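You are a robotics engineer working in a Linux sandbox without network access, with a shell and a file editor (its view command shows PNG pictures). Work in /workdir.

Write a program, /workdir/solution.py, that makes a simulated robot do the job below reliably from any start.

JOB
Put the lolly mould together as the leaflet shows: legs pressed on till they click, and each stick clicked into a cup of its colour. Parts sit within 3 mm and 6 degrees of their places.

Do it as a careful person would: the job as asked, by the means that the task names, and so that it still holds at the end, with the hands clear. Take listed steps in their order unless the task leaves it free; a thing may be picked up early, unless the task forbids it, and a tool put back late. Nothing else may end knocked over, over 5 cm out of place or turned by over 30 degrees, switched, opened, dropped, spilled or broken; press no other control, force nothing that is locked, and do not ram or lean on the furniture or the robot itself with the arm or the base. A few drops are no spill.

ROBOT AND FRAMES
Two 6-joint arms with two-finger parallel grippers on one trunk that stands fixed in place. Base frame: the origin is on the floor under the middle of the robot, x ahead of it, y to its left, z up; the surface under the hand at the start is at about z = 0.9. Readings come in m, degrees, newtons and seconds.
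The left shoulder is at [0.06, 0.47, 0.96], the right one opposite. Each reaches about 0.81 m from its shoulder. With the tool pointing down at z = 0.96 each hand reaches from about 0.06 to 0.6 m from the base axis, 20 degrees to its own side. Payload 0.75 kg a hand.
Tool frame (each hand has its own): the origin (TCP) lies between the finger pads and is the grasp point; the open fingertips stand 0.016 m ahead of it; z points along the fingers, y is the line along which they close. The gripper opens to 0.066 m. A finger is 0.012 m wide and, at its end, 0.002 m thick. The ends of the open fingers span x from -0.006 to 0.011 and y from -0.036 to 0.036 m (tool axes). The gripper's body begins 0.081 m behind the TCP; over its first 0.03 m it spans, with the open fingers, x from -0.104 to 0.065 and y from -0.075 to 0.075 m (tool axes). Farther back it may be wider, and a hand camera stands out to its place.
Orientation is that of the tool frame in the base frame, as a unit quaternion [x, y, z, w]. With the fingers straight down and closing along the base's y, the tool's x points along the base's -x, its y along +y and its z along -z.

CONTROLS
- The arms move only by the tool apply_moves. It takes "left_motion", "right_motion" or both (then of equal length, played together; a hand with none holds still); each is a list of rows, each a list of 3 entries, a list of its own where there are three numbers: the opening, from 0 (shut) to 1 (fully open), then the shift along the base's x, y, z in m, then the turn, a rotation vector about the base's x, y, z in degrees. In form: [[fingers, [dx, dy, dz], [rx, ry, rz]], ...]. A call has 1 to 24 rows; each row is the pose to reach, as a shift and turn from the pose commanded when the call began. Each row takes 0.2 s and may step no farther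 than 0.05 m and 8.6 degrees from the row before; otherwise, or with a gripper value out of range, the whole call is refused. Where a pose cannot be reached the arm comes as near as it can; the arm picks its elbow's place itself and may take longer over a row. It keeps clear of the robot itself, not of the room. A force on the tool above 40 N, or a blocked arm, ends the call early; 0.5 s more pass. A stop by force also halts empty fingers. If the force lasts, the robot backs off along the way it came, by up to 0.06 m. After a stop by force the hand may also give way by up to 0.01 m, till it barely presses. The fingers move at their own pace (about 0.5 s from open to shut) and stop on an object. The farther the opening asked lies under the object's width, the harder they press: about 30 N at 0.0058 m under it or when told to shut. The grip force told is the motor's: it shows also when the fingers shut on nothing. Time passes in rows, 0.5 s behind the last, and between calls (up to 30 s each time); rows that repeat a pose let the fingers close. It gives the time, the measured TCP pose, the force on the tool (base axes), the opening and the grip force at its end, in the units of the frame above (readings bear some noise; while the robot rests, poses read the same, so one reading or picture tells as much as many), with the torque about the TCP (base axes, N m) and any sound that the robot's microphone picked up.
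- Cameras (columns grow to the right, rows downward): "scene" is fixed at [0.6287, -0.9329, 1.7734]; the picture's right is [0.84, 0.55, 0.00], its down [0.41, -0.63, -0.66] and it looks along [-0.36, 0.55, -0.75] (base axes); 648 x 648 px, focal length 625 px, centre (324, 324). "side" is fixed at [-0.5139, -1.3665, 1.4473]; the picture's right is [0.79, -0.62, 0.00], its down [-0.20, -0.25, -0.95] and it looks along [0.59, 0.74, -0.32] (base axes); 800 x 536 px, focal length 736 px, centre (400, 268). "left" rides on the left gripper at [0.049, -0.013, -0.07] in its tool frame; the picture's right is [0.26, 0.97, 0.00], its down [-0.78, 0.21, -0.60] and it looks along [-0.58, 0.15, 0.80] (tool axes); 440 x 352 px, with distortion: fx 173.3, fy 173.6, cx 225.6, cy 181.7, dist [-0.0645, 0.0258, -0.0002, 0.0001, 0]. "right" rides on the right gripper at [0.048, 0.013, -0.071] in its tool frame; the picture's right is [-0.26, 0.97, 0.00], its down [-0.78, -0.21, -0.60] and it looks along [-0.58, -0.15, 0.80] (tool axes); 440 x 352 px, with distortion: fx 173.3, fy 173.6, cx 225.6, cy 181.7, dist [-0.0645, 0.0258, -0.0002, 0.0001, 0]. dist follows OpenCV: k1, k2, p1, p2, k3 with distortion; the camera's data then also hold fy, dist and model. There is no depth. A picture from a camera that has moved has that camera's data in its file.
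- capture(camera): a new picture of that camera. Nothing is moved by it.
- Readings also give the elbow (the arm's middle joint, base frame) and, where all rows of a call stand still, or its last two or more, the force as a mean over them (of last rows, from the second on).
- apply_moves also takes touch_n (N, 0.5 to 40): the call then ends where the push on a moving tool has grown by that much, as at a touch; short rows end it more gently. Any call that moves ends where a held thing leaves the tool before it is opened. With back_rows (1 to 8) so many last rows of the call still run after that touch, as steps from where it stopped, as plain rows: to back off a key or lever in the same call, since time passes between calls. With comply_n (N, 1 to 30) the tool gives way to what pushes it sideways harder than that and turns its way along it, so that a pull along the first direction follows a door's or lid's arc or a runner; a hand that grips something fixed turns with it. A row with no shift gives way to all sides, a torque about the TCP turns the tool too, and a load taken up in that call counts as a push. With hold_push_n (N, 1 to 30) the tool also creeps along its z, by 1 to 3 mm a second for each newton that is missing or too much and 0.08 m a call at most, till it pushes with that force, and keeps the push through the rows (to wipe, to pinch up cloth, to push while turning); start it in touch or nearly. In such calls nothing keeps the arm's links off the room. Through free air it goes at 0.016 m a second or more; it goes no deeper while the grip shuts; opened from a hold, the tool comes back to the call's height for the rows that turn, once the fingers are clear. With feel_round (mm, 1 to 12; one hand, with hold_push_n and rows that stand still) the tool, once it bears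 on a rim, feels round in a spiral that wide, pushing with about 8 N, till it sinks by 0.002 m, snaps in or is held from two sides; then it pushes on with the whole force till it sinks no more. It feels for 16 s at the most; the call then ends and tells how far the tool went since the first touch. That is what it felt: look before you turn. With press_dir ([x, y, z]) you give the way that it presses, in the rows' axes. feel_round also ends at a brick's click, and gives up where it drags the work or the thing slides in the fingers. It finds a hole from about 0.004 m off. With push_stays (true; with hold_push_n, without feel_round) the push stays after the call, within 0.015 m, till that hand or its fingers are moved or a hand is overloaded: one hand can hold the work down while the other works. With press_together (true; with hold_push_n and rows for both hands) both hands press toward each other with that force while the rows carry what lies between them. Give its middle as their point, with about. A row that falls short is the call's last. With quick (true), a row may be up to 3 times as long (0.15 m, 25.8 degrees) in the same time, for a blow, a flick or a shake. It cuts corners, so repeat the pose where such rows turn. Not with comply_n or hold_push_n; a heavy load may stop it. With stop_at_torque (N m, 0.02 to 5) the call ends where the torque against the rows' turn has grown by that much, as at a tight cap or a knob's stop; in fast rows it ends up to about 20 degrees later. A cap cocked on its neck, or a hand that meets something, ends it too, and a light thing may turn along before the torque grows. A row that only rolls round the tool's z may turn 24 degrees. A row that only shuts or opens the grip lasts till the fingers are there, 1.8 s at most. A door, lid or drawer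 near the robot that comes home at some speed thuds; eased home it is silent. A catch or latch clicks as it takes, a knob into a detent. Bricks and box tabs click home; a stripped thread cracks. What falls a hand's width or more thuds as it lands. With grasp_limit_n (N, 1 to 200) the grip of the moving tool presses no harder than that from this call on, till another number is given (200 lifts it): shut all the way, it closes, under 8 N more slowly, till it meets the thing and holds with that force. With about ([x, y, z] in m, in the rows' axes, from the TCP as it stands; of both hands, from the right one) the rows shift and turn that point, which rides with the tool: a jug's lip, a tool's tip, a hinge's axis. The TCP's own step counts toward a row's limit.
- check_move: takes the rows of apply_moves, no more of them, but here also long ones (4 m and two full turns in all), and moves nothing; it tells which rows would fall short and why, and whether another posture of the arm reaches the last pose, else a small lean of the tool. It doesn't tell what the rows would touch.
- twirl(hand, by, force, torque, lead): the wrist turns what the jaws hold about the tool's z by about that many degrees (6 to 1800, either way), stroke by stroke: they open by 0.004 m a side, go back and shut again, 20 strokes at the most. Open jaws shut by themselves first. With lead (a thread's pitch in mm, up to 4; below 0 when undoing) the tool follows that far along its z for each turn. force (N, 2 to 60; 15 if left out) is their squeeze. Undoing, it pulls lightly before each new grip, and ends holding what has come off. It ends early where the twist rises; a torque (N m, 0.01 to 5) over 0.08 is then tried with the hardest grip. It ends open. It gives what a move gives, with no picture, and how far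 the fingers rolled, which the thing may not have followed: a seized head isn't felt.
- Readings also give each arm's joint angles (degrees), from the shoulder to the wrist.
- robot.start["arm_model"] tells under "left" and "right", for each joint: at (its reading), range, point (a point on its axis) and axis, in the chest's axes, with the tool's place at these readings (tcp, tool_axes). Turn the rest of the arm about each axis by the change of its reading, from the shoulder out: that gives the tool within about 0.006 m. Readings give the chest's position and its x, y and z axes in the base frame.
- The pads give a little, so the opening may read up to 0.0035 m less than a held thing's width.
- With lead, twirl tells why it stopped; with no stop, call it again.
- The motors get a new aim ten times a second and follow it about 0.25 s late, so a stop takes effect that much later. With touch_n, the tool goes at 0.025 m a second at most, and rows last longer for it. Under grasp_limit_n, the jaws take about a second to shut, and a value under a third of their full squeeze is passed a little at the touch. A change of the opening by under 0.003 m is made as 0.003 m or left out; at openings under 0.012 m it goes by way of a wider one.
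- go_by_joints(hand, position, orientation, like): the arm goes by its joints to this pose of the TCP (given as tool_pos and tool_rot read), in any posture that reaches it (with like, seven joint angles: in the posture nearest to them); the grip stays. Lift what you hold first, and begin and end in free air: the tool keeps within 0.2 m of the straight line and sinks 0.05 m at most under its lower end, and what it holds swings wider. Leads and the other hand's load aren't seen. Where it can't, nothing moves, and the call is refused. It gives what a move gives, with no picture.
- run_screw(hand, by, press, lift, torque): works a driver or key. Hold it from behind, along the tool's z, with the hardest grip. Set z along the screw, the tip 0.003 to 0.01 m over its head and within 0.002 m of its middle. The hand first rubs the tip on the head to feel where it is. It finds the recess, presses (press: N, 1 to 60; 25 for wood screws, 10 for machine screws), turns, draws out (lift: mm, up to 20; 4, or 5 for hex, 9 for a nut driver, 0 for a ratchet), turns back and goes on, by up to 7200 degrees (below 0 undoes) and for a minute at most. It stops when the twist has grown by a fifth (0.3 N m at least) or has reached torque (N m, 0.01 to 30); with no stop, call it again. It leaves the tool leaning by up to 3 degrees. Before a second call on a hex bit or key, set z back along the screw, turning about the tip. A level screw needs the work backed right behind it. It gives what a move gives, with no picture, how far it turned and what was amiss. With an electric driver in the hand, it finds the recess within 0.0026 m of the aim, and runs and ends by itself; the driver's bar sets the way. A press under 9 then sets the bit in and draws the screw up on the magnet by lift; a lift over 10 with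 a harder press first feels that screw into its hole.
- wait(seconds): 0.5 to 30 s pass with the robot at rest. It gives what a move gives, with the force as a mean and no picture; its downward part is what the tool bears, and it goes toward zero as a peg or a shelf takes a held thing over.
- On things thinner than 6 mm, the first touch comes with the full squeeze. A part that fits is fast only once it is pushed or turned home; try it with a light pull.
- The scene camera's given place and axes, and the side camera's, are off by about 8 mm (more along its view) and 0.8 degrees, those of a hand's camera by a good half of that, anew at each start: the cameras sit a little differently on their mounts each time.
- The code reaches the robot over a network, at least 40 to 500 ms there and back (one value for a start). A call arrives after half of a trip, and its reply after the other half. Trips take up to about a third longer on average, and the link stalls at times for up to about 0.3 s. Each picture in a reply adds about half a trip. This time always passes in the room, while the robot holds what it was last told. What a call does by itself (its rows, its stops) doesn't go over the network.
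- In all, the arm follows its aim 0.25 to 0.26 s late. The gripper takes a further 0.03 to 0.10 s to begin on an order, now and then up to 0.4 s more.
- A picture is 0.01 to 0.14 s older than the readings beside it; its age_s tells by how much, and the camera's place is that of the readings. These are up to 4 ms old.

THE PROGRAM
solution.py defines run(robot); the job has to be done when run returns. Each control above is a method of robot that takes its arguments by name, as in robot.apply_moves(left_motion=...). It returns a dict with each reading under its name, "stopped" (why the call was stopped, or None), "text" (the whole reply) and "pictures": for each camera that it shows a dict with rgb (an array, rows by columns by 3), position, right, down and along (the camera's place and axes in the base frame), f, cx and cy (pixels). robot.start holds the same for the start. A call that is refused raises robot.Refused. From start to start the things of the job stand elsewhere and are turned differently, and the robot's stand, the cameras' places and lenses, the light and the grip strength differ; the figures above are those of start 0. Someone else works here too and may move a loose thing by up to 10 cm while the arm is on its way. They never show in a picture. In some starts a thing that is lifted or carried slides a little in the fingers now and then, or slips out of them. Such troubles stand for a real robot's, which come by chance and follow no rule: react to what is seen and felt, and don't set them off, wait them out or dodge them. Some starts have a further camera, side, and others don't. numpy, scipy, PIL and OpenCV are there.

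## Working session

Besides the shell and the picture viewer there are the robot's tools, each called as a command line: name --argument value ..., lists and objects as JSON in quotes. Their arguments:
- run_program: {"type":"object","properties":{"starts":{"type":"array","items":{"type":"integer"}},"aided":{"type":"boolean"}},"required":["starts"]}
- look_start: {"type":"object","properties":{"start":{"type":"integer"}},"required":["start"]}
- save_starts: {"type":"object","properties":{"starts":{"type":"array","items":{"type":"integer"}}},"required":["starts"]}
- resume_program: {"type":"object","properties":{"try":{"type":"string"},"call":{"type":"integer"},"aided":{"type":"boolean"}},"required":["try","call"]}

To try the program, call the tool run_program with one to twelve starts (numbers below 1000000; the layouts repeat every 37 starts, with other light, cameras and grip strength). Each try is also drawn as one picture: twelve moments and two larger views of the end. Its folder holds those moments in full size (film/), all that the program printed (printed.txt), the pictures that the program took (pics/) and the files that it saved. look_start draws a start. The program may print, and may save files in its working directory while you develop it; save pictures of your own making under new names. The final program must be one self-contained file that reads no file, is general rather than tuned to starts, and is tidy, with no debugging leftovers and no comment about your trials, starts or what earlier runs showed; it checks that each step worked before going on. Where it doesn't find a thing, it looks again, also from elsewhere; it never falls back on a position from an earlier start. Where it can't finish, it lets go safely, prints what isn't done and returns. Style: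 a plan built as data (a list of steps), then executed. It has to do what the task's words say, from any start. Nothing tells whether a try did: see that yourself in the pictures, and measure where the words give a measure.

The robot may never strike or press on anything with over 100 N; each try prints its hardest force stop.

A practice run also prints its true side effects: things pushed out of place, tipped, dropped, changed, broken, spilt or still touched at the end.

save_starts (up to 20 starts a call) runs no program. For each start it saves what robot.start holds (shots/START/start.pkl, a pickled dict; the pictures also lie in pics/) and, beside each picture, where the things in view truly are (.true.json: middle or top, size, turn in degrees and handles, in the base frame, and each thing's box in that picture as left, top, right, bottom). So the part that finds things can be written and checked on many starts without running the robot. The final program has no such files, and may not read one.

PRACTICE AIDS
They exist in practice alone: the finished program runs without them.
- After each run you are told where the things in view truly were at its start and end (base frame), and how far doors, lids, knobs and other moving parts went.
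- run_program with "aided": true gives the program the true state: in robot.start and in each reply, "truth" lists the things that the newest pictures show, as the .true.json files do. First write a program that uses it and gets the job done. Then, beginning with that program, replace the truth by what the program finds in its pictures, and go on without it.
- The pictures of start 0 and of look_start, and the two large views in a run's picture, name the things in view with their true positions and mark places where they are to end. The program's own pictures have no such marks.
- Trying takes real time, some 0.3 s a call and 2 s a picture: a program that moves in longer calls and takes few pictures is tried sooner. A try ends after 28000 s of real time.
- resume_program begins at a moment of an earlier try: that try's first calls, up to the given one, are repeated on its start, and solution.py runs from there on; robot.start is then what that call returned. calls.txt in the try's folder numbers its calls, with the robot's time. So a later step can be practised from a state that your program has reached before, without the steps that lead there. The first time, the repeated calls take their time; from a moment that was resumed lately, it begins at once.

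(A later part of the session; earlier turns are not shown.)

```bash
cd /workdir/dev; cat src/h_*.py src/i_*.py
```

```text
# ---------------------------------------------------------------- keeping clear

def backed(T, distance):
    """The tool pose T, drawn back along its fingers."""
    return T @ at(z=-distance)


def raised(T, height):
    return at(z=height) @ T


@lru_cache(maxsize=None)
def hand_at(millimetres):
    return Body(Estimate(), "tool", hand_shapes(millimetres * MM))


def hand_with(opening):
    return hand_at(int(round(opening / MM)))


class Room:
    """What is in an arm's way: the counter and some bodies, each with its pose."""

    def __init__(self, placed):
        self.points = np.vstack([carry(T, body.points) for body, T in placed])
        blocks = [shape.planes @ inverse(T) for body, T in placed for shape in body.solids if isinstance(shape, Block)]
        self.planes = np.vstack(blocks)
        self.starts = np.cumsum([0] + [len(planes) for planes in blocks[:-1]])

    def from_blocks(self, points):
        return np.maximum.reduceat(points @ self.planes[:, :3].T + self.planes[:, 3], self.starts, axis=1).min()

    def gap(self, body, T, counter=True):
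        """The distance of a body at pose T from the rest."""
        points = carry(T, body.points)
        gap = min(self.from_blocks(points), points[:, 2].min() - TABLE + 3 * MM if counter else 1.0)
        others = carry(inverse(T), self.points)
        others = others[((others - body.middle) ** 2).sum(1) < (body.radius + 0.05) ** 2]
        return min([gap] + [shape.distance(others).min() for shape in body.solids if len(others)])

    def arm_gap(self, arm, T, opening, angles, held=None):
        forearm = np.linspace(*arm.chain.placed(angles)[0][[2, 4]], 8)
        gap = min(self.gap(hand_with(opening), T), self.from_blocks(forearm) - 40 * MM)
        return min(gap, self.gap(held, T @ held.local)) if held else gap


def strain(angles, margin):
    """How awkward postures are; infinite where they cannot be taken."""
    cost = (np.maximum(0, 15 - margin / DEG) / 8) ** 2 + (angles[..., 3] / (60 * DEG)) ** 2 + (angles[..., 5] / (130 * DEG)) ** 2
    return np.where(margin > 2 * DEG, cost, np.inf)


def crowding(gap, wanted=12 * MM):
    return (3 * max(0, 1 - gap / wanted)) ** 2 if gap > 0.25 * wanted else np.inf


def cheapest(costs, extra, tries=12):
    """The least total of costs[i] + extra(i) and its index; extra is slow and never negative."""
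    best = (np.inf, None)
    for i in np.argsort(costs)[:tries]:
        if costs[i] >= best[0]:
            break
        best = min(best, (costs[i] + extra(i), i), key=lambda pair: pair[0])
    return best


def within_reach(arm, T):
    """T, drawn toward the shoulder as far as it takes to reach it."""
    for _ in range(15):
        if arm.chain.solve(T)[1] > 0:
            break
        T = shifted(T, 10 * MM * unit((arm.chain.shoulder - T[:3, 3]) * [1, 1, 0]))
    return T


def free_path(arm, room, goal):
    """Joint angles, row by row, that take the arm to a pose clear of everything; slow where it is tight."""
    start, opening = arm.tool.pose, max(arm.gap, arm.opening)

    def gap_at(angles):
        T = arm.chain.placed(angles)[2]
        return room.arm_gap(arm, T, opening, angles, arm.held), T
    ends = [gap_at(arm.chain.solve(T)[0]) for T in (start, goal)]
    for rises in sorted(product((0, 0.025, 0.05, 0.08, 0.12, 0.18), repeat=2), key=sum):
        vias = ([start] + [within_reach(arm, raised(start, rises[0]))] * (rises[0] > 0)
                + [within_reach(arm, raised(goal, rises[1]))] * (rises[1] > 0) + [goal])
        course = CourseOf(arm.chain.solve(np.array(vias))[0])
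        marks, s = [], 0.0
        gap, T = ends[0]
        while s < len(vias) - 1:
            ahead = inverse(T) @ arm.chain.placed(course(s + 0.01))[2]
            rate = max(np.linalg.norm(ahead[:3, 3]) / np.clip(5 * MM + 0.6 * gap, 8 * MM, 32 * MM),
                       np.linalg.norm(rotvec(ahead)) / (5.5 * DEG), 0.005)
            s = min(s + 0.01 / rate, np.floor(s) + 1)
            gap, T = gap_at(course(s))
            if gap < min([22 * MM] + [min(0.7 * end, end - 2 * MM) + 0.25 * np.linalg.norm((T - E)[:2, 3]) for end, E in ends]):
                break
            marks.append(s)
        else:
            readings = [arm.tool.anchor] + [arm.tool.reading_for(T) for T in vias[1:]]
            return list(map(CourseOf(arm.chain.solve(np.array(readings))[0]), marks))
    raise Failed(f"no free way for the {arm.hand} arm")


class CourseOf:
    """Joint angles along straight pieces between postures; piece k runs from k to k + 1."""

    def __init__(self, postures):
        self.postures = postures

    def __call__(self, s):
        k = min(int(s), len(self.postures) - 2)
        return self.postures[k] + (s - k) * (self.postures[k + 1] - self.postures[k])


# ---------------------------------------------------------------- finding things

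DOWN = pose(np.diag([-1.0, 1.0, -1.0]))

# The two rims (r, z in mm) on which a round part lies when it is on its side.
RIMS = {"cup": [((10.1, 3.6), (17.8, 64.6))], "leg": [((12, 4.8), (9.1, SHOULDER))],
        "stick": [((19.4, 55.2), (7.5, 91.8)), ((3.3, 1.5), (19.4, DISC))]}

# Where to look for parts, in the kit's frame (mm), and the part of the counter where they may be.
LOOKOUTS = [(60, 70), (-90, 70), (320, 20), (20, 190), (480, 40), (420, 170), (250, 130), (120, -30), (-100, -30),
            (-120, 190), (150, 170), (570, 150), (550, -20), (-230, 60)]
WORK_AREA = ((-320, -130), (700, 300))

# How far a thing may have moved unseen: as a rule, and now and then. Slides are in the tool's axes.
SLIDES = [spread([0.1, 0.3, 0.1], [0.3, 0.05, 0.3]), spread([1.5, 8, 1.5], [5, 0.5, 5]), spread([3, 20, 3], [8, 1, 8])]
NUDGES = [spread(0.1, [0.2, 0.2, 0.1]), spread([3, 3, 8], [7, 7, 2])]
DRAGS = [spread([0, 0, 0.05], [0.2, 0.2, 0]), spread([0, 0, 1.5], [5, 5, 0])]


def leaning(heading, lean):
    """The tool's turn with its fingers leaning from straight down toward a heading."""
    return at(yaw=heading) @ pose(rot([0, -lean, 0])) @ DOWN


def tipped(kind, tilt):
    """A round part with its top tipped toward x and its middle over the origin, touching the ground."""
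    R = rot([0, tilt, 0])
    lowest = min(z * np.cos(tilt) - r * np.sin(tilt) for r, z in PROFILES[kind]) * MM
    return pose(R, -(R @ [0, 0, 45 * MM]) * [1, 1, 0] - lowest * UP)


def lying(kind):
    return [tipped(kind, np.pi / 2 - np.arctan2(r1 - r0, z1 - z0)) for (r0, z0), (r1, z1) in RIMS[kind]]


def rest_poses(kind, propped=False):
    """The ways in which a part can rest at the origin: on a level surface, or propped against something."""
    if kind == "bar":
        return [at(yaw=yaw * DEG) for yaw in range(-180, 0, 5)]
    if propped:
        return [at(yaw=yaw) @ tipped(kind, tilt) for tilt in np.arange(0, 181, 18) * DEG
                for yaw in np.linspace(0, 2 * np.pi, 1 + int(20 * np.sin(tilt)), endpoint=False)]
    return [np.eye(4)] * (kind != "stick") + [at(yaw=yaw * DEG) @ T for T in lying(kind) for yaw in range(0, 360, 15)]


def grid(xs, ys, step):
    return np.array([(x, y, 0.0) for x in np.arange(xs[0], xs[1] + step / 2, step) for y in np.arange(ys[0], ys[1] + step / 2, step)])


class World:
    """The robot's picture of its work, and the looking that keeps it true."""

    def __init__(self, robot):
        self.estimate = Estimate()
        self.arms = self.left, self.right = [Arm(robot, self.estimate, hand) for hand in HANDS]
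        self.left.pair = self.right.pair = self.arms
        self.kit = Body(self.estimate, "kit", kit_shapes())
        self.leaflet = Body(self.estimate, "leaflet", leaflet_shapes())
        self.stand = Body(self.estimate, "stand", stand_shapes())
        kinds = [("bar", None), ("leg", None), ("leg", None)] + [(k, c) for k in ("stick", "cup") for c in COLOURS * 2]
        self.parts = [Body(self.estimate, kind, part_shapes(kind, colour), colour) for kind, colour in kinds]
        self.bar = self.parts[0]
        self.seated = set()
        self.lost = {}          # things that are to be looked for, each with the point where it last was

    def bodies(self):
        return [body for body in [self.left.tool, self.right.tool, self.kit, self.leaflet, self.stand] + self.parts if body.known]

    def room(self, *without):
        return Room([(body, body.pose) for body in self.bodies() if body not in without])

    def other(self, arm):
        return self.right if arm is self.left else self.left

    def lose(self, body):
        self.lost[body] = carry(body.pose, body.middle)
        body.known = False

    def ground(self, point):
        """The height of what a thing would rest on at this point."""
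        x, y, _ = carry(inverse(self.kit.pose), point) / MM
        if abs(x) < 210 and -31 < y < 153:
            return TABLE + (KIT_TOP if y > 31 else KIT_PLATE) * MM
        x, y, _ = np.abs(carry(inverse(self.stand.pose), point) / MM)
        return TABLE + (STAND_FLOOR * MM if self.stand.known and x < 165 and y < 42 else 0)

    # ------------------------------------------------------------ getting about

    def travel(self, arm, goal):
        if arm.miss(goal) > 2 * MM:
            arm.follow(free_path(arm, self.room(arm.tool, arm.held), goal))
            if arm.held:
                arm.held.loosen(spread([0.3, 2, 0.3], [1.5, 0.2, 1.5]), PINCH)

    def park(self, arm):
        if arm.side * arm.tool.pose[1, 3] < 0.28 or arm.tool.pose[2, 3] < TABLE + 0.2:
            self.travel(arm, at(0.27, 0.33 * arm.side, TABLE + 0.24) @ leaning(-0.5 * arm.side, 0.15))

    def make_way(self, arm, point):
        """Takes the other arm away if it is near a point where this one is to work."""
        other = self.other(arm)
        if np.linalg.norm((other.tool.pose[:3, 3] - point)[:2]) < 0.3 or other.side * (other.tool.pose[1, 3] - point[1]) < 0.1:
            self.park(other)

    def viewpoint(self, arm, point, distance, slant=0):
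        """A free pose from which the camera has the point ahead of the fingers, which lean by about slant."""
        radial = np.arctan2(*(point - arm.chain.shoulder)[1::-1])
        options = list(product(radial * np.array([0, 0.5, 1, 1.4]), np.arange(-10, 56, 13) * DEG, (1, 1.2, 1.45)))
        sight = unit(np.array([-0.15, 0.05 * arm.side, 1]))
        tools = np.array([at(*point) @ leaning(heading, lean) @ at(*(-arm.camera.local[:3, 3] - sight * distance * scale))
                          for heading, lean, scale in options])
        angles, margin = arm.chain.solve(tools)
        costs = strain(angles, margin) + [(heading - radial * bool(slant)) ** 2 + ((lean - slant) / (25 * DEG)) ** 2 + 8 * (scale - 1)
                                          for heading, lean, scale in options]
        room = self.room(arm.tool, arm.held)
        _, i = cheapest(costs, lambda i: crowding(room.arm_gap(arm, tools[i], FULL_GAP, angles[i], arm.held), 40 * MM), 40)
        return None if i is None else tools[i]

    def inspect(self, arm, point, distance=0.24):
        """Goes to look at a point; gives the picture, or None if there is no place to look from."""
        self.make_way(arm, point)
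        goal = self.viewpoint(arm, point, distance)
        if goal is None:
            return None
        if not arm.held:
            arm.opening = FULL_GAP
        self.travel(arm, goal)
        return self.look(arm)

    # ------------------------------------------------------------ single pictures

    def fit(self, view, arm, body, limit=30):
        return fit(view, arm.camera, body, self.bodies(), limit)

    def track(self, view, arm, body):
        """Lays a body on a picture, allowing for ever larger motions till it suits well; keeps the best fit."""
        mover, slacks, pivot = body, NUDGES, carry(body.local, body.middle)
        if isinstance(body.parent, Tool):
            slacks, pivot = SLIDES, PINCH
        elif body is self.stand or body in self.seated:
            mover, slacks, pivot = self.stand, DRAGS, None
        start = kept = self.estimate.saved()
        best = None
        for level, sigma in enumerate(slacks):
            self.estimate.restore(start)
            mover.loosen(sigma, pivot)
            result = self.fit(view, arm, body, 30 + 15 * level)
            if best is None or result and result.hits > 24 and result.merit > (best.merit if best else 0) + 6 + result.count / 12:
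                best, kept = result, self.estimate.saved()
            if best.count < 24 or best and best.score > 0.85 and best.surprise < 3.5:
                break
        self.estimate.restore(kept)
        view.fits[body] = best
        return best

    def look(self, arm, *parts):
        """Takes a picture and lays on it the large things, which tell where the camera is, the held part and some others."""
        view = arm.capture()
        large = [body for body in (self.bar, self.stand, self.kit) if body.known and not isinstance(body.parent, Tool)]
        large.sort(key=lambda body: -Outline(view, arm.camera, body, self.bodies()).count)
        for body in large + [arm.held] + list(parts):
            if body is self.kit or body is self.bar and body.parent is self.kit and body not in parts:
                view.fits[body] = self.fit(view, arm, body)
            elif body and body not in view.fits:
                self.track(view, arm, body)
        return view

    def search(self, view, arm, body, seeds, span, sigma):
        """Looks for a body round some poses, up to span away on the level. Leaves it where it suits best."""
        before, saved = (body.parent, body.anchor, body.known), self.estimate.saved()
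        screens, ranked = [self.left.tool, self.right.tool], []
        for seed in seeds:
            body.put(None, seed, sigma)
            outline = Outline(view, arm.camera, body, screens, spacing=4)
            if outline.count >= 12:
                some = slice(None, None, max(1, outline.count // 50))
                shifts = grid((-span, span), (-span, span), 2 * np.linalg.norm(seed[:3, 3] - arm.camera.pose[:3, 3]) / view.focal[0])
                pixels = view.project(carry(outline.to_camera, outline.points[some] + shifts[:, None]))
                scores = view.agreement(pixels, outline.normals[some], outline.looks[some], 1.2) * outline.count / (outline.count + 15)
                ranked.append((scores.max(), shifted(seed, shifts[scores.argmax()])))
        best = (0, None)
        for _, T in sorted(ranked, key=lambda pair: -pair[0])[:6 + len(seeds) // 40]:
            self.estimate.restore(saved)
            body.put(None, T, sigma, pivot=carry(T, body.middle))
            result = self.fit(view, arm, body, limit=8)
            if result and result.score > 0.72 and result.hits >= MIN_HITS[body.kind] and result.merit > best[0]:
                best = (result.merit, (T, self.estimate.saved()))
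        body.parent, body.anchor, body.known = (None, best[1][0], True) if best[1] else before
        self.estimate.restore(best[1][1] if best[1] else saved)
        return best[1] is not None

    def search_near(self, view, arm, part, points, span, propped=False):
        """Looks for a loose part round some points, in each way that it can rest."""
        places = [at(point[0], point[1], self.ground(point)) for point in points]
        seeds = [place @ rest for place in places for rest in rest_poses(part.kind, propped)]
        sigma = spread(8, [15, 15, 12]) if propped else spread([2.5, 2.5, 8], [15, 15, 1.5])
        return self.search(view, arm, part, seeds, span, sigma)

    def fill_kit(self, view, arm):
        """Notes which parts stand in the kit's own places."""
        places = [("leg", at(x * MM, y * MM, KIT_PLATE * MM)) for x, y in KIT_LEGS]
        places += [(kind, at(x * MM, y * MM, KIT_SOCKET * MM)) for kind, y in KIT_ROWS.items() for x in KIT_SLOTS]
        for kind, place in places:
            T = self.kit.pose @ place
            if any(part.known and np.linalg.norm(part.pose[:3, 3] - T[:3, 3]) < 15 * MM for part in self.parts):
                continue
            pixels = view.project(carry(inverse(arm.camera.pose) @ T, np.outer(np.linspace(55, 75, 5) * MM, UP)))
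            colour = None if kind == "leg" else max(COLOURS, key=lambda c: view.shows(c, pixels))
            part = next((p for p in self.parts if not p.known and (p.kind, p.colour) == (kind, colour)), None)
            if part:
                saved = self.estimate.saved()
                part.put(self.kit, place, spread(0.7, [0.5, 0.5, 0.3]))
                result = self.fit(view, arm, part)
                if not result or result.hits < MIN_HITS[kind]:
                    part.known = False
                    self.estimate.restore(saved)

    def blobs(self, view, arm, colour):
        """Points of the work area over which the picture shows this colour where no known part explains it."""
        mask = np.uint8(view.shares[colour] > 0.5)
        for part in self.parts:
            seen = carry(inverse(arm.camera.pose) @ part.pose, part.points)
            if part.known and part.colour == colour and seen[:, 2].min() > 0.01:
                hull = cv2.convexHull(np.int32(view.project(seen)))
                cv2.polylines(cv2.fillConvexPoly(mask, hull, 0), [hull], True, 0, 5)
        _, _, stats, middles = cv2.connectedComponentsWithStats(mask)
        eye, points = arm.camera.pose[:3, 3], []
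        for area, middle in sorted(zip(stats[1:, cv2.CC_STAT_AREA], middles[1:]), key=lambda pair: -pair[0])[:8]:
            ray = arm.camera.pose[:3, :3] @ view.rays(middle)
            depth = (TABLE + 30 * MM - eye[2]) / min(ray[2], -1e-3)
            local = carry(inverse(self.kit.pose), eye + ray * depth)[:2] / MM
            if area * (depth / view.focal[0] / MM) ** 2 > 250 and (local > WORK_AREA[0]).all() and (local < WORK_AREA[1]).all():
                points.append(eye + ray * depth)
        return points

    def scan(self, view, arm, propped=False):
        """Looks through a picture for the missing parts: in the kit, and wherever their colours show."""
        self.fill_kit(view, arm)
        for colour in COLOURS:
            for point in self.blobs(view, arm, colour):
                missing = {part.kind: part for part in self.parts if not part.known and part.colour == colour}
                any(self.search_near(view, arm, missing[kind], [point], 30 * MM, propped) for kind in sorted(missing))

    # ------------------------------------------------------------ looking round

    def find_large(self, arm, body, middle, height):
        """Finds the bar or the stand, which lie across the robot's front, somewhere round a point."""
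        for dx, dy in ((0, 0), (0.08, 0), (-0.05, 0.08), (-0.05, -0.08), (0.12, 0.08), (0.12, -0.08)):
            point = np.array([middle[0] + dx, middle[1] + dy, TABLE])
            view = self.inspect(arm, point, 0.32)
            seeds = [at(x, y, height, yaw * DEG) for x, y, _ in grid((-0.1, 0.1), (-0.08, 0.08), 0.1) + point
                     for yaw in range(-126, -53, 4)]
            if view and self.search(view, arm, body, seeds, 0.055, spread([0.1, 0.1, 4], [20, 20, 0.3])):
                return view
        raise Failed(f"the {body} was not found")

    def survey(self):
        """Finds the kit, by the bar that lies in it, then the stand and the parts."""
        if not self.kit.known:
            view = self.find_large(self.left, self.bar, (0.37, 0.17), TABLE + KIT_BED * MM)
            self.kit.put(None, at(*self.bar.pose[:2, 3], TABLE, yaw_of(self.bar.pose)), spread([0.05, 0.05, 4], [20, 20, 0.2]))
            self.bar.put(self.kit, at(z=KIT_BED * MM), spread([0.1, 0.1, 0.2], [1, 0.7, 0.2]))
            self.leaflet.put(self.kit, np.eye(4), spread(0, 0))
            self.fit(view, self.left, self.bar, limit=6)
            self.fit(view, self.left, self.kit)
            self.scan(view, self.left)
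        if not self.stand.known:
            middle = self.lost.pop(self.stand, carry(self.kit.pose, [0.41, 0.05, 0]))
            self.scan(self.find_large(self.right, self.stand, middle, TABLE), self.right)
            for lookout in LOOKOUTS:
                if not all(part.known for part in self.parts):
                    self.look_out(*lookout)
        for part in list(self.lost):
            self.find(part, self.lost.pop(part))

    def look_out(self, x, y):
        """Scans the counter round a point in the kit's frame (mm); gives the picture, the arm and the point."""
        arm, point = self.left if x < 220 else self.right, carry(self.kit.pose, [x * MM, y * MM, 0.03])
        view = self.inspect(arm, point)
        if view:
            self.scan(view, arm)
        return view, arm, point

    def find(self, part, point):
        """Looks for a part that has been moved or has fallen: near a point, round about it, then all over."""
        x, y, _ = carry(inverse(self.kit.pose), point) / MM
        around = [(x + dx, y + dy) for dx, dy in ((0, 0), (-80, 0), (80, 0), (0, 80), (0, -70))]
        for lookout in around + sorted(LOOKOUTS, key=lambda spot: np.hypot(spot[0] - x, spot[1] - y)):
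            if part.known:
                return
            view, arm, focus = self.look_out(*lookout)
            if view and not part.known:
                if part.colour:
                    self.scan(view, arm, propped=True)
                else:
                    self.search_near(view, arm, part, focus + grid((-0.08, 0.08), (-0.08, 0.08), 0.08), 42 * MM, part is self.bar)
```

```bash
cd /workdir/dev; cat src/j_*.py src/k_*.py
```

```text
# ---------------------------------------------------------------- grips and routes

SLACK = 7 * MM                          # between each open finger and the part
APPROACH = 45 * MM                      # the last, straight piece of the way to a grip
LIFT = 28 * MM                          # a part is lifted straight up by this much


class Grip:
    """A way to hold a part: the tool's pose in the part's frame, with the copies that the part's symmetry gives."""

    def __init__(self, kind, tool, width, cost=0.0, seats=True):
        self.spins = np.array([at(yaw=spin * DEG) for spin in range(0, 360, 180 if kind == "bar" else 15)])
        self.tool, self.tools, self.width, self.cost, self.seats = tool, self.spins @ tool, width, cost, seats
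        self.span = min(width + 2 * SLACK, FULL_GAP)


def grips(kind, leans, width, height, x=0, heading=0, best=32, cost=0.0, seats=True):
    return [Grip(kind, at(x * MM, 0, height * MM) @ leaning(heading * DEG, lean * DEG) @ at(*-PINCH), width * MM,
                 cost + min(((lean - best) / 18) ** 2, 4 + abs(lean) / 30), seats) for lean in leans]


UPRIGHT, SIDEWAYS = (10, 22, 32, 42, 50, 57), (-68, -58, 66, 74, 90, -90)
GRIPS = {
    "leg": grips("leg", UPRIGHT + SIDEWAYS, 18, 70),
    "cup": grips("cup", UPRIGHT + SIDEWAYS, 36, 73),
    "stick": (grips("stick", UPRIGHT + SIDEWAYS[:4], 15, 83)
              + grips("stick", (50, 60, 70, 85, 107, -107), 38.8, 53.8, best=60, seats=False)
              + grips("stick", (75, 90, 107, 125, -90, -107, -125), 6.4, 28, best=100, cost=1, seats=False)),
    "bar": (grips("bar", (0, 15, 25, 35, 45), 48, 5, best=25)
            + [grip for x in (-88, 88) for grip in grips("bar", (-12, 0, 12, 24), 14, 8.5, x, 90, best=5, seats=False)]),
}
PASSED_ON = ("stick", "bar")            # the parts that have room for both hands

# Where a part may be set down on its way, in the kit's frame (mm, degrees).
STANDING_SPOTS = [(115, 0, KIT_PLATE), (150, 0, KIT_PLATE)] + list(product((245, 280, 320, 360), (-25, 5, 45, 85, 125), (0,)))
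LYING_SPOTS = [(135, 0, KIT_PLATE), (280, -15, 0), (330, -15, 0), (270, 60, 0)]
BAR_SPOTS = [(0, 0, KIT_BED, 0), (50, 0, KIT_BED, 0)] + list(product((100, 400), (-65,), (0,), (0,)))


class Route:
    """The first leg of a part's way to its seat: which arm takes it and how, and where it then goes."""

    def __init__(self, cost=np.inf, arm=None, grip=None, spin=None, then=None, spot=None):
        self.cost, self.arm, self.grip, self.spin, self.then, self.spot = cost, arm, grip, spin, then, spot


def best_of(routes):
    return min(routes, key=lambda route: route.cost, default=Route())


class Planner:
    """Finds how a part can get to its seat: directly, from hand to hand, or by way of a free spot."""

    def __init__(self, world, part, seat, rise):
        self.world, self.part, self.seat, self.rise = world, part, seat, rise
        self.room = world.room(part, world.left.tool, world.right.tool)
        self.seat_costs = {grip: grip.cost + self.station(world.right, grip, seat, rise)[0] for grip in GRIPS[part.kind] if grip.seats}
        self.seat_costs = {grip: cost for grip, cost in self.seat_costs.items() if cost < np.inf}
        self.handover = lru_cache(maxsize=None)(self.handover)
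        self.relays = lru_cache(maxsize=None)(self.relays)

    def station(self, arm, grip, place, rise=LIFT, limit=np.inf):
        """The cost of taking or leaving the part at a place with a grip, and the index of the grip's best copy."""
        tools = place @ grip.tools
        stages = np.array([raised(tools, 4 * MM), backed(tools, APPROACH), raised(tools, rise)])
        angles, margin = arm.chain.solve(stages)
        costs = strain(angles, margin).max(0)

        def crowded(i):
            gap = self.room.arm_gap(arm, stages[0, i], grip.span, angles[0, i])
            for k in (1, 2):
                if gap > 3 * MM:
                    gap = min(gap, self.room.arm_gap(arm, stages[k, i], grip.span, angles[k, i]))
            return crowding(gap)
        return cheapest(np.where(costs < limit, costs, np.inf), crowded, 24)

    def pick(self, arm, onward, place, then):
        """The best grip for an arm at a place, given what each grip costs from there on."""
        best = Route()
        for grip in sorted(onward, key=onward.get):
            cost, i = self.station(arm, grip, place, limit=best.cost - onward[grip])
            if cost + onward[grip] < best.cost:
                best = Route(cost + onward[grip], arm, grip, grip.spins[i], then)
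        return best

    def handover(self, given):
        """For the left hand's grip: the cost, the part's pose in the air, and the right hand's grip with its spin."""
        world, part = self.world, self.part
        giver = Room([(hand_with(given.width + SLACK), given.tool)])
        takes = [(cost + crowding(giver.gap(hand_with(grip.span), spin @ grip.tool, False), 20 * MM), grip, spin)
                 for grip, cost in self.seat_costs.items() for spin in grip.spins]
        takes = sorted((take for take in takes if take[0] < np.inf), key=lambda take: take[0])[:16]
        if not takes:
            return np.inf, None, None, None
        tilts = [pose(rot([a * DEG, b * DEG, 0])) for a, b in ((0, 0), (20, 0), (-20, 0), (0, 20), (0, -20), (-40, 0), (-30, -25))]
        options = list(product(world.kit.pose[0, 3] + np.array([0.03, 0.08]), (-0.07, 0, 0.07), (0.07, 0.11, 0.15),
                               tilts[:1] if part.kind == "bar" else tilts, range(0, 360, 15)))
        places = np.array([at(x, y, TABLE + z) @ tilt @ at(yaw=yaw * DEG) for x, y, z, tilt, yaw in options])
        left_angles, margin = world.left.chain.solve(np.array([places @ given.tool, backed(places @ given.tool, APPROACH)]))
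        costs = strain(left_angles, margin).max(0) + 10 * (places[:, 2, 3] - TABLE) + 4 * (1 - places[:, 2, 2])
        order = np.argsort(costs)[:500]
        tools = places[order, None] @ np.array([spin @ grip.tool for _, grip, spin in takes])
        angles, margin = world.right.chain.solve(np.array([tools, backed(tools, APPROACH)]))
        costs = strain(angles, margin).max(0) + costs[order, None] + [cost for cost, _, _ in takes]
        which, costs = costs.argmin(1), costs.min(1)

        def crowded(i):
            place, j = places[order[i]], which[i]
            return crowding(min(self.room.gap(part, place), self.room.arm_gap(world.right, tools[i, j], FULL_GAP, angles[0, i, j]),
                                self.room.arm_gap(world.left, place @ given.tool, FULL_GAP, left_angles[0, order[i]])), 35 * MM)
        cost, i = cheapest(costs, crowded, 80)
        return (np.inf, None, None, None) if i is None else (cost, places[order[i]], *takes[which[i]][1:])

    def onward(self, place):
        """The best route from a place that does without setting the part down."""
        route = self.pick(self.world.right, self.seat_costs, place, "seat")
        if route.cost > 4 and self.part.kind in PASSED_ON:
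            reached = [grip for grip in GRIPS[self.part.kind]
                       if not grip.seats and self.station(self.world.left, grip, place)[0] < np.inf]
            costs = {grip: 4 + grip.cost + self.handover(grip)[0] for grip in reached}
            route = best_of([route, self.pick(self.world.left, costs, place, "hand over")])
        return route

    def spots(self, upright):
        """Free places to set the part down, each with a cost for the risk that it tips or rolls off."""
        kit, kind = self.world.kit.pose, self.part.kind
        if kind == "bar":
            spots = [(1.0, at(x * MM, y * MM, z * MM, yaw * DEG)) for x, y, z, yaw in BAR_SPOTS if upright]
        elif upright:
            spots = [(0.0, at(x * MM, KIT_ROWS[kind] * MM, KIT_SOCKET * MM)) for x in KIT_SLOTS[-2:] if kind == "cup"]
            spots += [(1.0 + (y < 0), at(x * MM, y * MM, z * MM)) for x, y, z in STANDING_SPOTS if kind != "stick"]
        else:
            spots = [(1.0, at(x * MM, y * MM, z * MM, yaw * DEG) @ lying(kind)[0]) for x, y, z in LYING_SPOTS for yaw in range(0, 360, 45)]
        others = self.world.room(self.part, self.world.left.tool, self.world.right.tool, self.world.kit)
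        wanted = (12 if kind == "bar" else 30) * MM
        spots = [(cost + crowding(others.gap(self.part, kit @ spot, False), wanted), kit @ spot) for cost, spot in spots]
        return sorted((spot for spot in spots if spot[0] < np.inf), key=lambda spot: spot[0])

    def relays(self, upright):
        """The free spots, each with the cost of going on from it."""
        return sorted(((cost + self.onward(spot).cost, spot) for cost, spot in self.spots(upright)), key=lambda spot: spot[0])

    def set_down(self, arm, grip_costs, spots):
        """The best grip and spot for an arm to leave the part."""
        best = Route()
        for cost, spot in spots:
            if cost + min(grip_costs.values()) < best.cost:
                route = self.pick(arm, {grip: cost + extra for grip, extra in grip_costs.items()}, spot, "set down")
                if route.cost < best.cost:
                    best, route.spot = route, spot @ route.spin
        return best

    def from_rest(self):
        """The best route for the part from where it is."""
        place = self.part.pose
        best = self.onward(place)
        for upright, arm in product((True, False), self.world.arms):
            if best.cost > (7 if upright and self.part.kind != "bar" else 25) and self.spots(upright):
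                picks = {grip: self.station(arm, grip, place) for grip in GRIPS[self.part.kind]}
                costs = {grip: 4 + grip.cost + cost for grip, (cost, _) in picks.items() if cost < np.inf}
                route = self.set_down(arm, costs, self.relays(upright)) if costs else Route()
                if route.cost < best.cost:
                    best, route.spin = route, route.grip.spins[picks[route.grip][1]]
        return best

    def from_hand(self, arm):
        """The best route for the part as an arm holds it."""
        grip, best = arm.hold, Route()
        if arm is self.world.right and grip.seats:
            cost, i = self.station(arm, grip, self.seat, self.rise)
            best = best if i is None else Route(cost, arm, grip, grip.spins[i], "seat")
        elif arm is self.world.left and self.part.kind in PASSED_ON:
            best = Route(self.handover(grip)[0], arm, grip, None, "hand over")
        for upright in (True, False):
            if best.cost == np.inf:
                best = self.set_down(arm, {grip: 0}, self.relays(upright))
        return best


# ---------------------------------------------------------------- handling parts

class Hands:
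    """Taking, passing on and putting down."""

    def __init__(self, world):
        self.world = world
        self.doubted = None     # a part that was not seen from close by at the last go

    def above_ground(self, arm, T):
        """The tool pose T, raised as far as it takes to keep the fingertips off the ground."""
        lowest = carry(T, hand_with(max(arm.gap, arm.opening)).points)[:, 2].min()
        return raised(T, max(0, self.world.ground(T[:3, 3]) + 2 * MM - lowest))

    def sight(self, arm, part):
        """Makes sure of a part that the hand is about to take. One that was just found anew may stay unseen."""
        result = self.world.look(arm, part).fits[part]
        if not result and result.count > 24 and part is not self.doubted:
            self.doubted = part
            if part is not self.world.other(arm).held:
                self.world.lose(part)
            raise Failed(f"the {part} is not where it was")

    def close_on(self, arm, part, grip, spin):
        """Brings the open fingers round a part and shuts them."""
        def goal():
            return self.above_ground(arm, part.pose @ spin @ grip.tool)
        arm.opening = grip.span
        self.world.travel(arm, backed(goal(), APPROACH))
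        for _ in range(3):
            self.sight(arm, part)
            if arm.miss(backed(goal(), APPROACH)) < 9 * MM:
                break
            self.world.travel(arm, backed(goal(), APPROACH))
        self.doubted = None
        if arm.miss(backed(goal(), APPROACH)) > 3 * MM:
            arm.glide(backed(goal(), 0.7 * APPROACH), goal())
        else:
            arm.glide(goal())
        arm.settle(goal(), 3 * MM)
        arm.grip(0)
        if not max(grip.width - 6 * MM, 1.5 * MM) < arm.gap < grip.width + 3 * MM:
            self.let_go(arm, grip)
            part.loosen(spread(2, 2))
            raise Failed(f"the fingers missed the {part}")

    def attach(self, arm, part, grip, spin):
        """Notes that the hand has the part, centred between the fingers and flat against them."""
        local = inverse(arm.tool.pose) @ part.pose @ spin
        pinch = carry(grip.tool, PINCH)
        pivot = carry(local, pinch) * [1, 0, 1]
        R = turn_onto(local[:3, :3] @ grip.tool[:3, 1], np.eye(3)[1]) @ local[:3, :3]
        part.put(arm.tool, pose(R, pivot - R @ pinch), spread([1.5, 3, 1.5], [2.5, 0.6, 2.5]), pivot)
        arm.held, arm.hold = part, grip

    def let_go(self, arm, grip):
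        arm.held = None
        arm.grip(grip.span)
        arm.glide(backed(arm.tool.pose, APPROACH), pace=15 * MM)

    def take(self, arm, part, grip, spin):
        self.world.make_way(arm, part.pose[:3, 3])
        self.close_on(arm, part, grip, spin)
        self.attach(arm, part, grip, spin)
        arm.glide(raised(arm.tool.pose, LIFT), pace=9 * MM)

    def check_hold(self, arm, *parts):
        """Looks at the held part and some others; gives the picture. A part that has slid far needs a new plan."""
        view = self.world.look(arm, *parts)
        part, grip = arm.held, arm.hold
        actual = inverse(part.local)
        pinch, planned = carry(actual, PINCH), carry(grip.tool, PINCH)
        tilt = angle_between(actual[2, :3], grip.tool[2, :3])
        if np.linalg.norm(pinch - planned) > 9 * MM or tilt > 10 * DEG:
            arm.hold = Grip(part.kind, actual, grip.width, seats=grip.seats)
            raise Failed(f"the {part} has slid in the fingers")
        return view

    def hand_over(self, planner):
        left, right = self.world.arms
        part, given = left.held, left.hold
        _, place, grip, spin = planner.handover(given)
        self.world.make_way(left, place[:3, 3])
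        self.world.travel(left, place @ inverse(part.local))
        self.check_hold(left)
        self.close_on(right, part, grip, spin)
        self.attach(right, part, grip, spin)
        self.let_go(left, given)

    def line_up(self, arm, target, height, tolerance, look):
        """Holds the part at a height (mm) over its place, till it is seen to be within a tolerance (mm) of that."""
        part = arm.held
        look()
        for attempt in range(6):
            beside, above, tilt = part.off(target())
            if max(beside + 0.01 * tilt, (abs(above - height * MM) - 2 * MM) / 2) < tolerance * MM * (1 + attempt / 6):
                break
            arm.glide(carrying(arm, target(), height), pace=8 * MM)
            if beside > 6 * MM:
                look()

    def set_down(self, arm, spot):
        part = arm.held
        self.world.make_way(arm, spot[:3, 3])
        self.world.travel(arm, carrying(arm, spot, 30))
        self.line_up(arm, lambda: spot, 30, 8, lambda: self.check_hold(arm))
        goal = self.above_ground(arm, carrying(arm, spot, -1))
        arm.glide(raised(goal, 14 * MM), goal, pace=7 * MM)
        arm.settle(goal, 3 * MM)
        part.put(None, at(*(part.pose - spot)[:2, 3]) @ spot, spread([1, 1, 5], [3, 3, 0.5]))
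        self.let_go(arm, arm.hold)

    def sort_out(self):
        """After a trouble: notes what has slipped out, and gets each hand clear of what it was at."""
        for arm in self.world.arms:
            if arm.held:
                arm.held, part = None, arm.held
                arm.grip(0)
                if arm.gap > 1.5 * MM:
                    arm.held = part
                else:
                    self.world.lose(part)
            if not arm.held and arm.opening == 0:
                self.let_go(arm, arm.hold)


def carrying(arm, place, height):
    """The tool's pose with the held part at a height (mm) over a place."""
    return raised(place, height * MM) @ inverse(arm.held.local)
```

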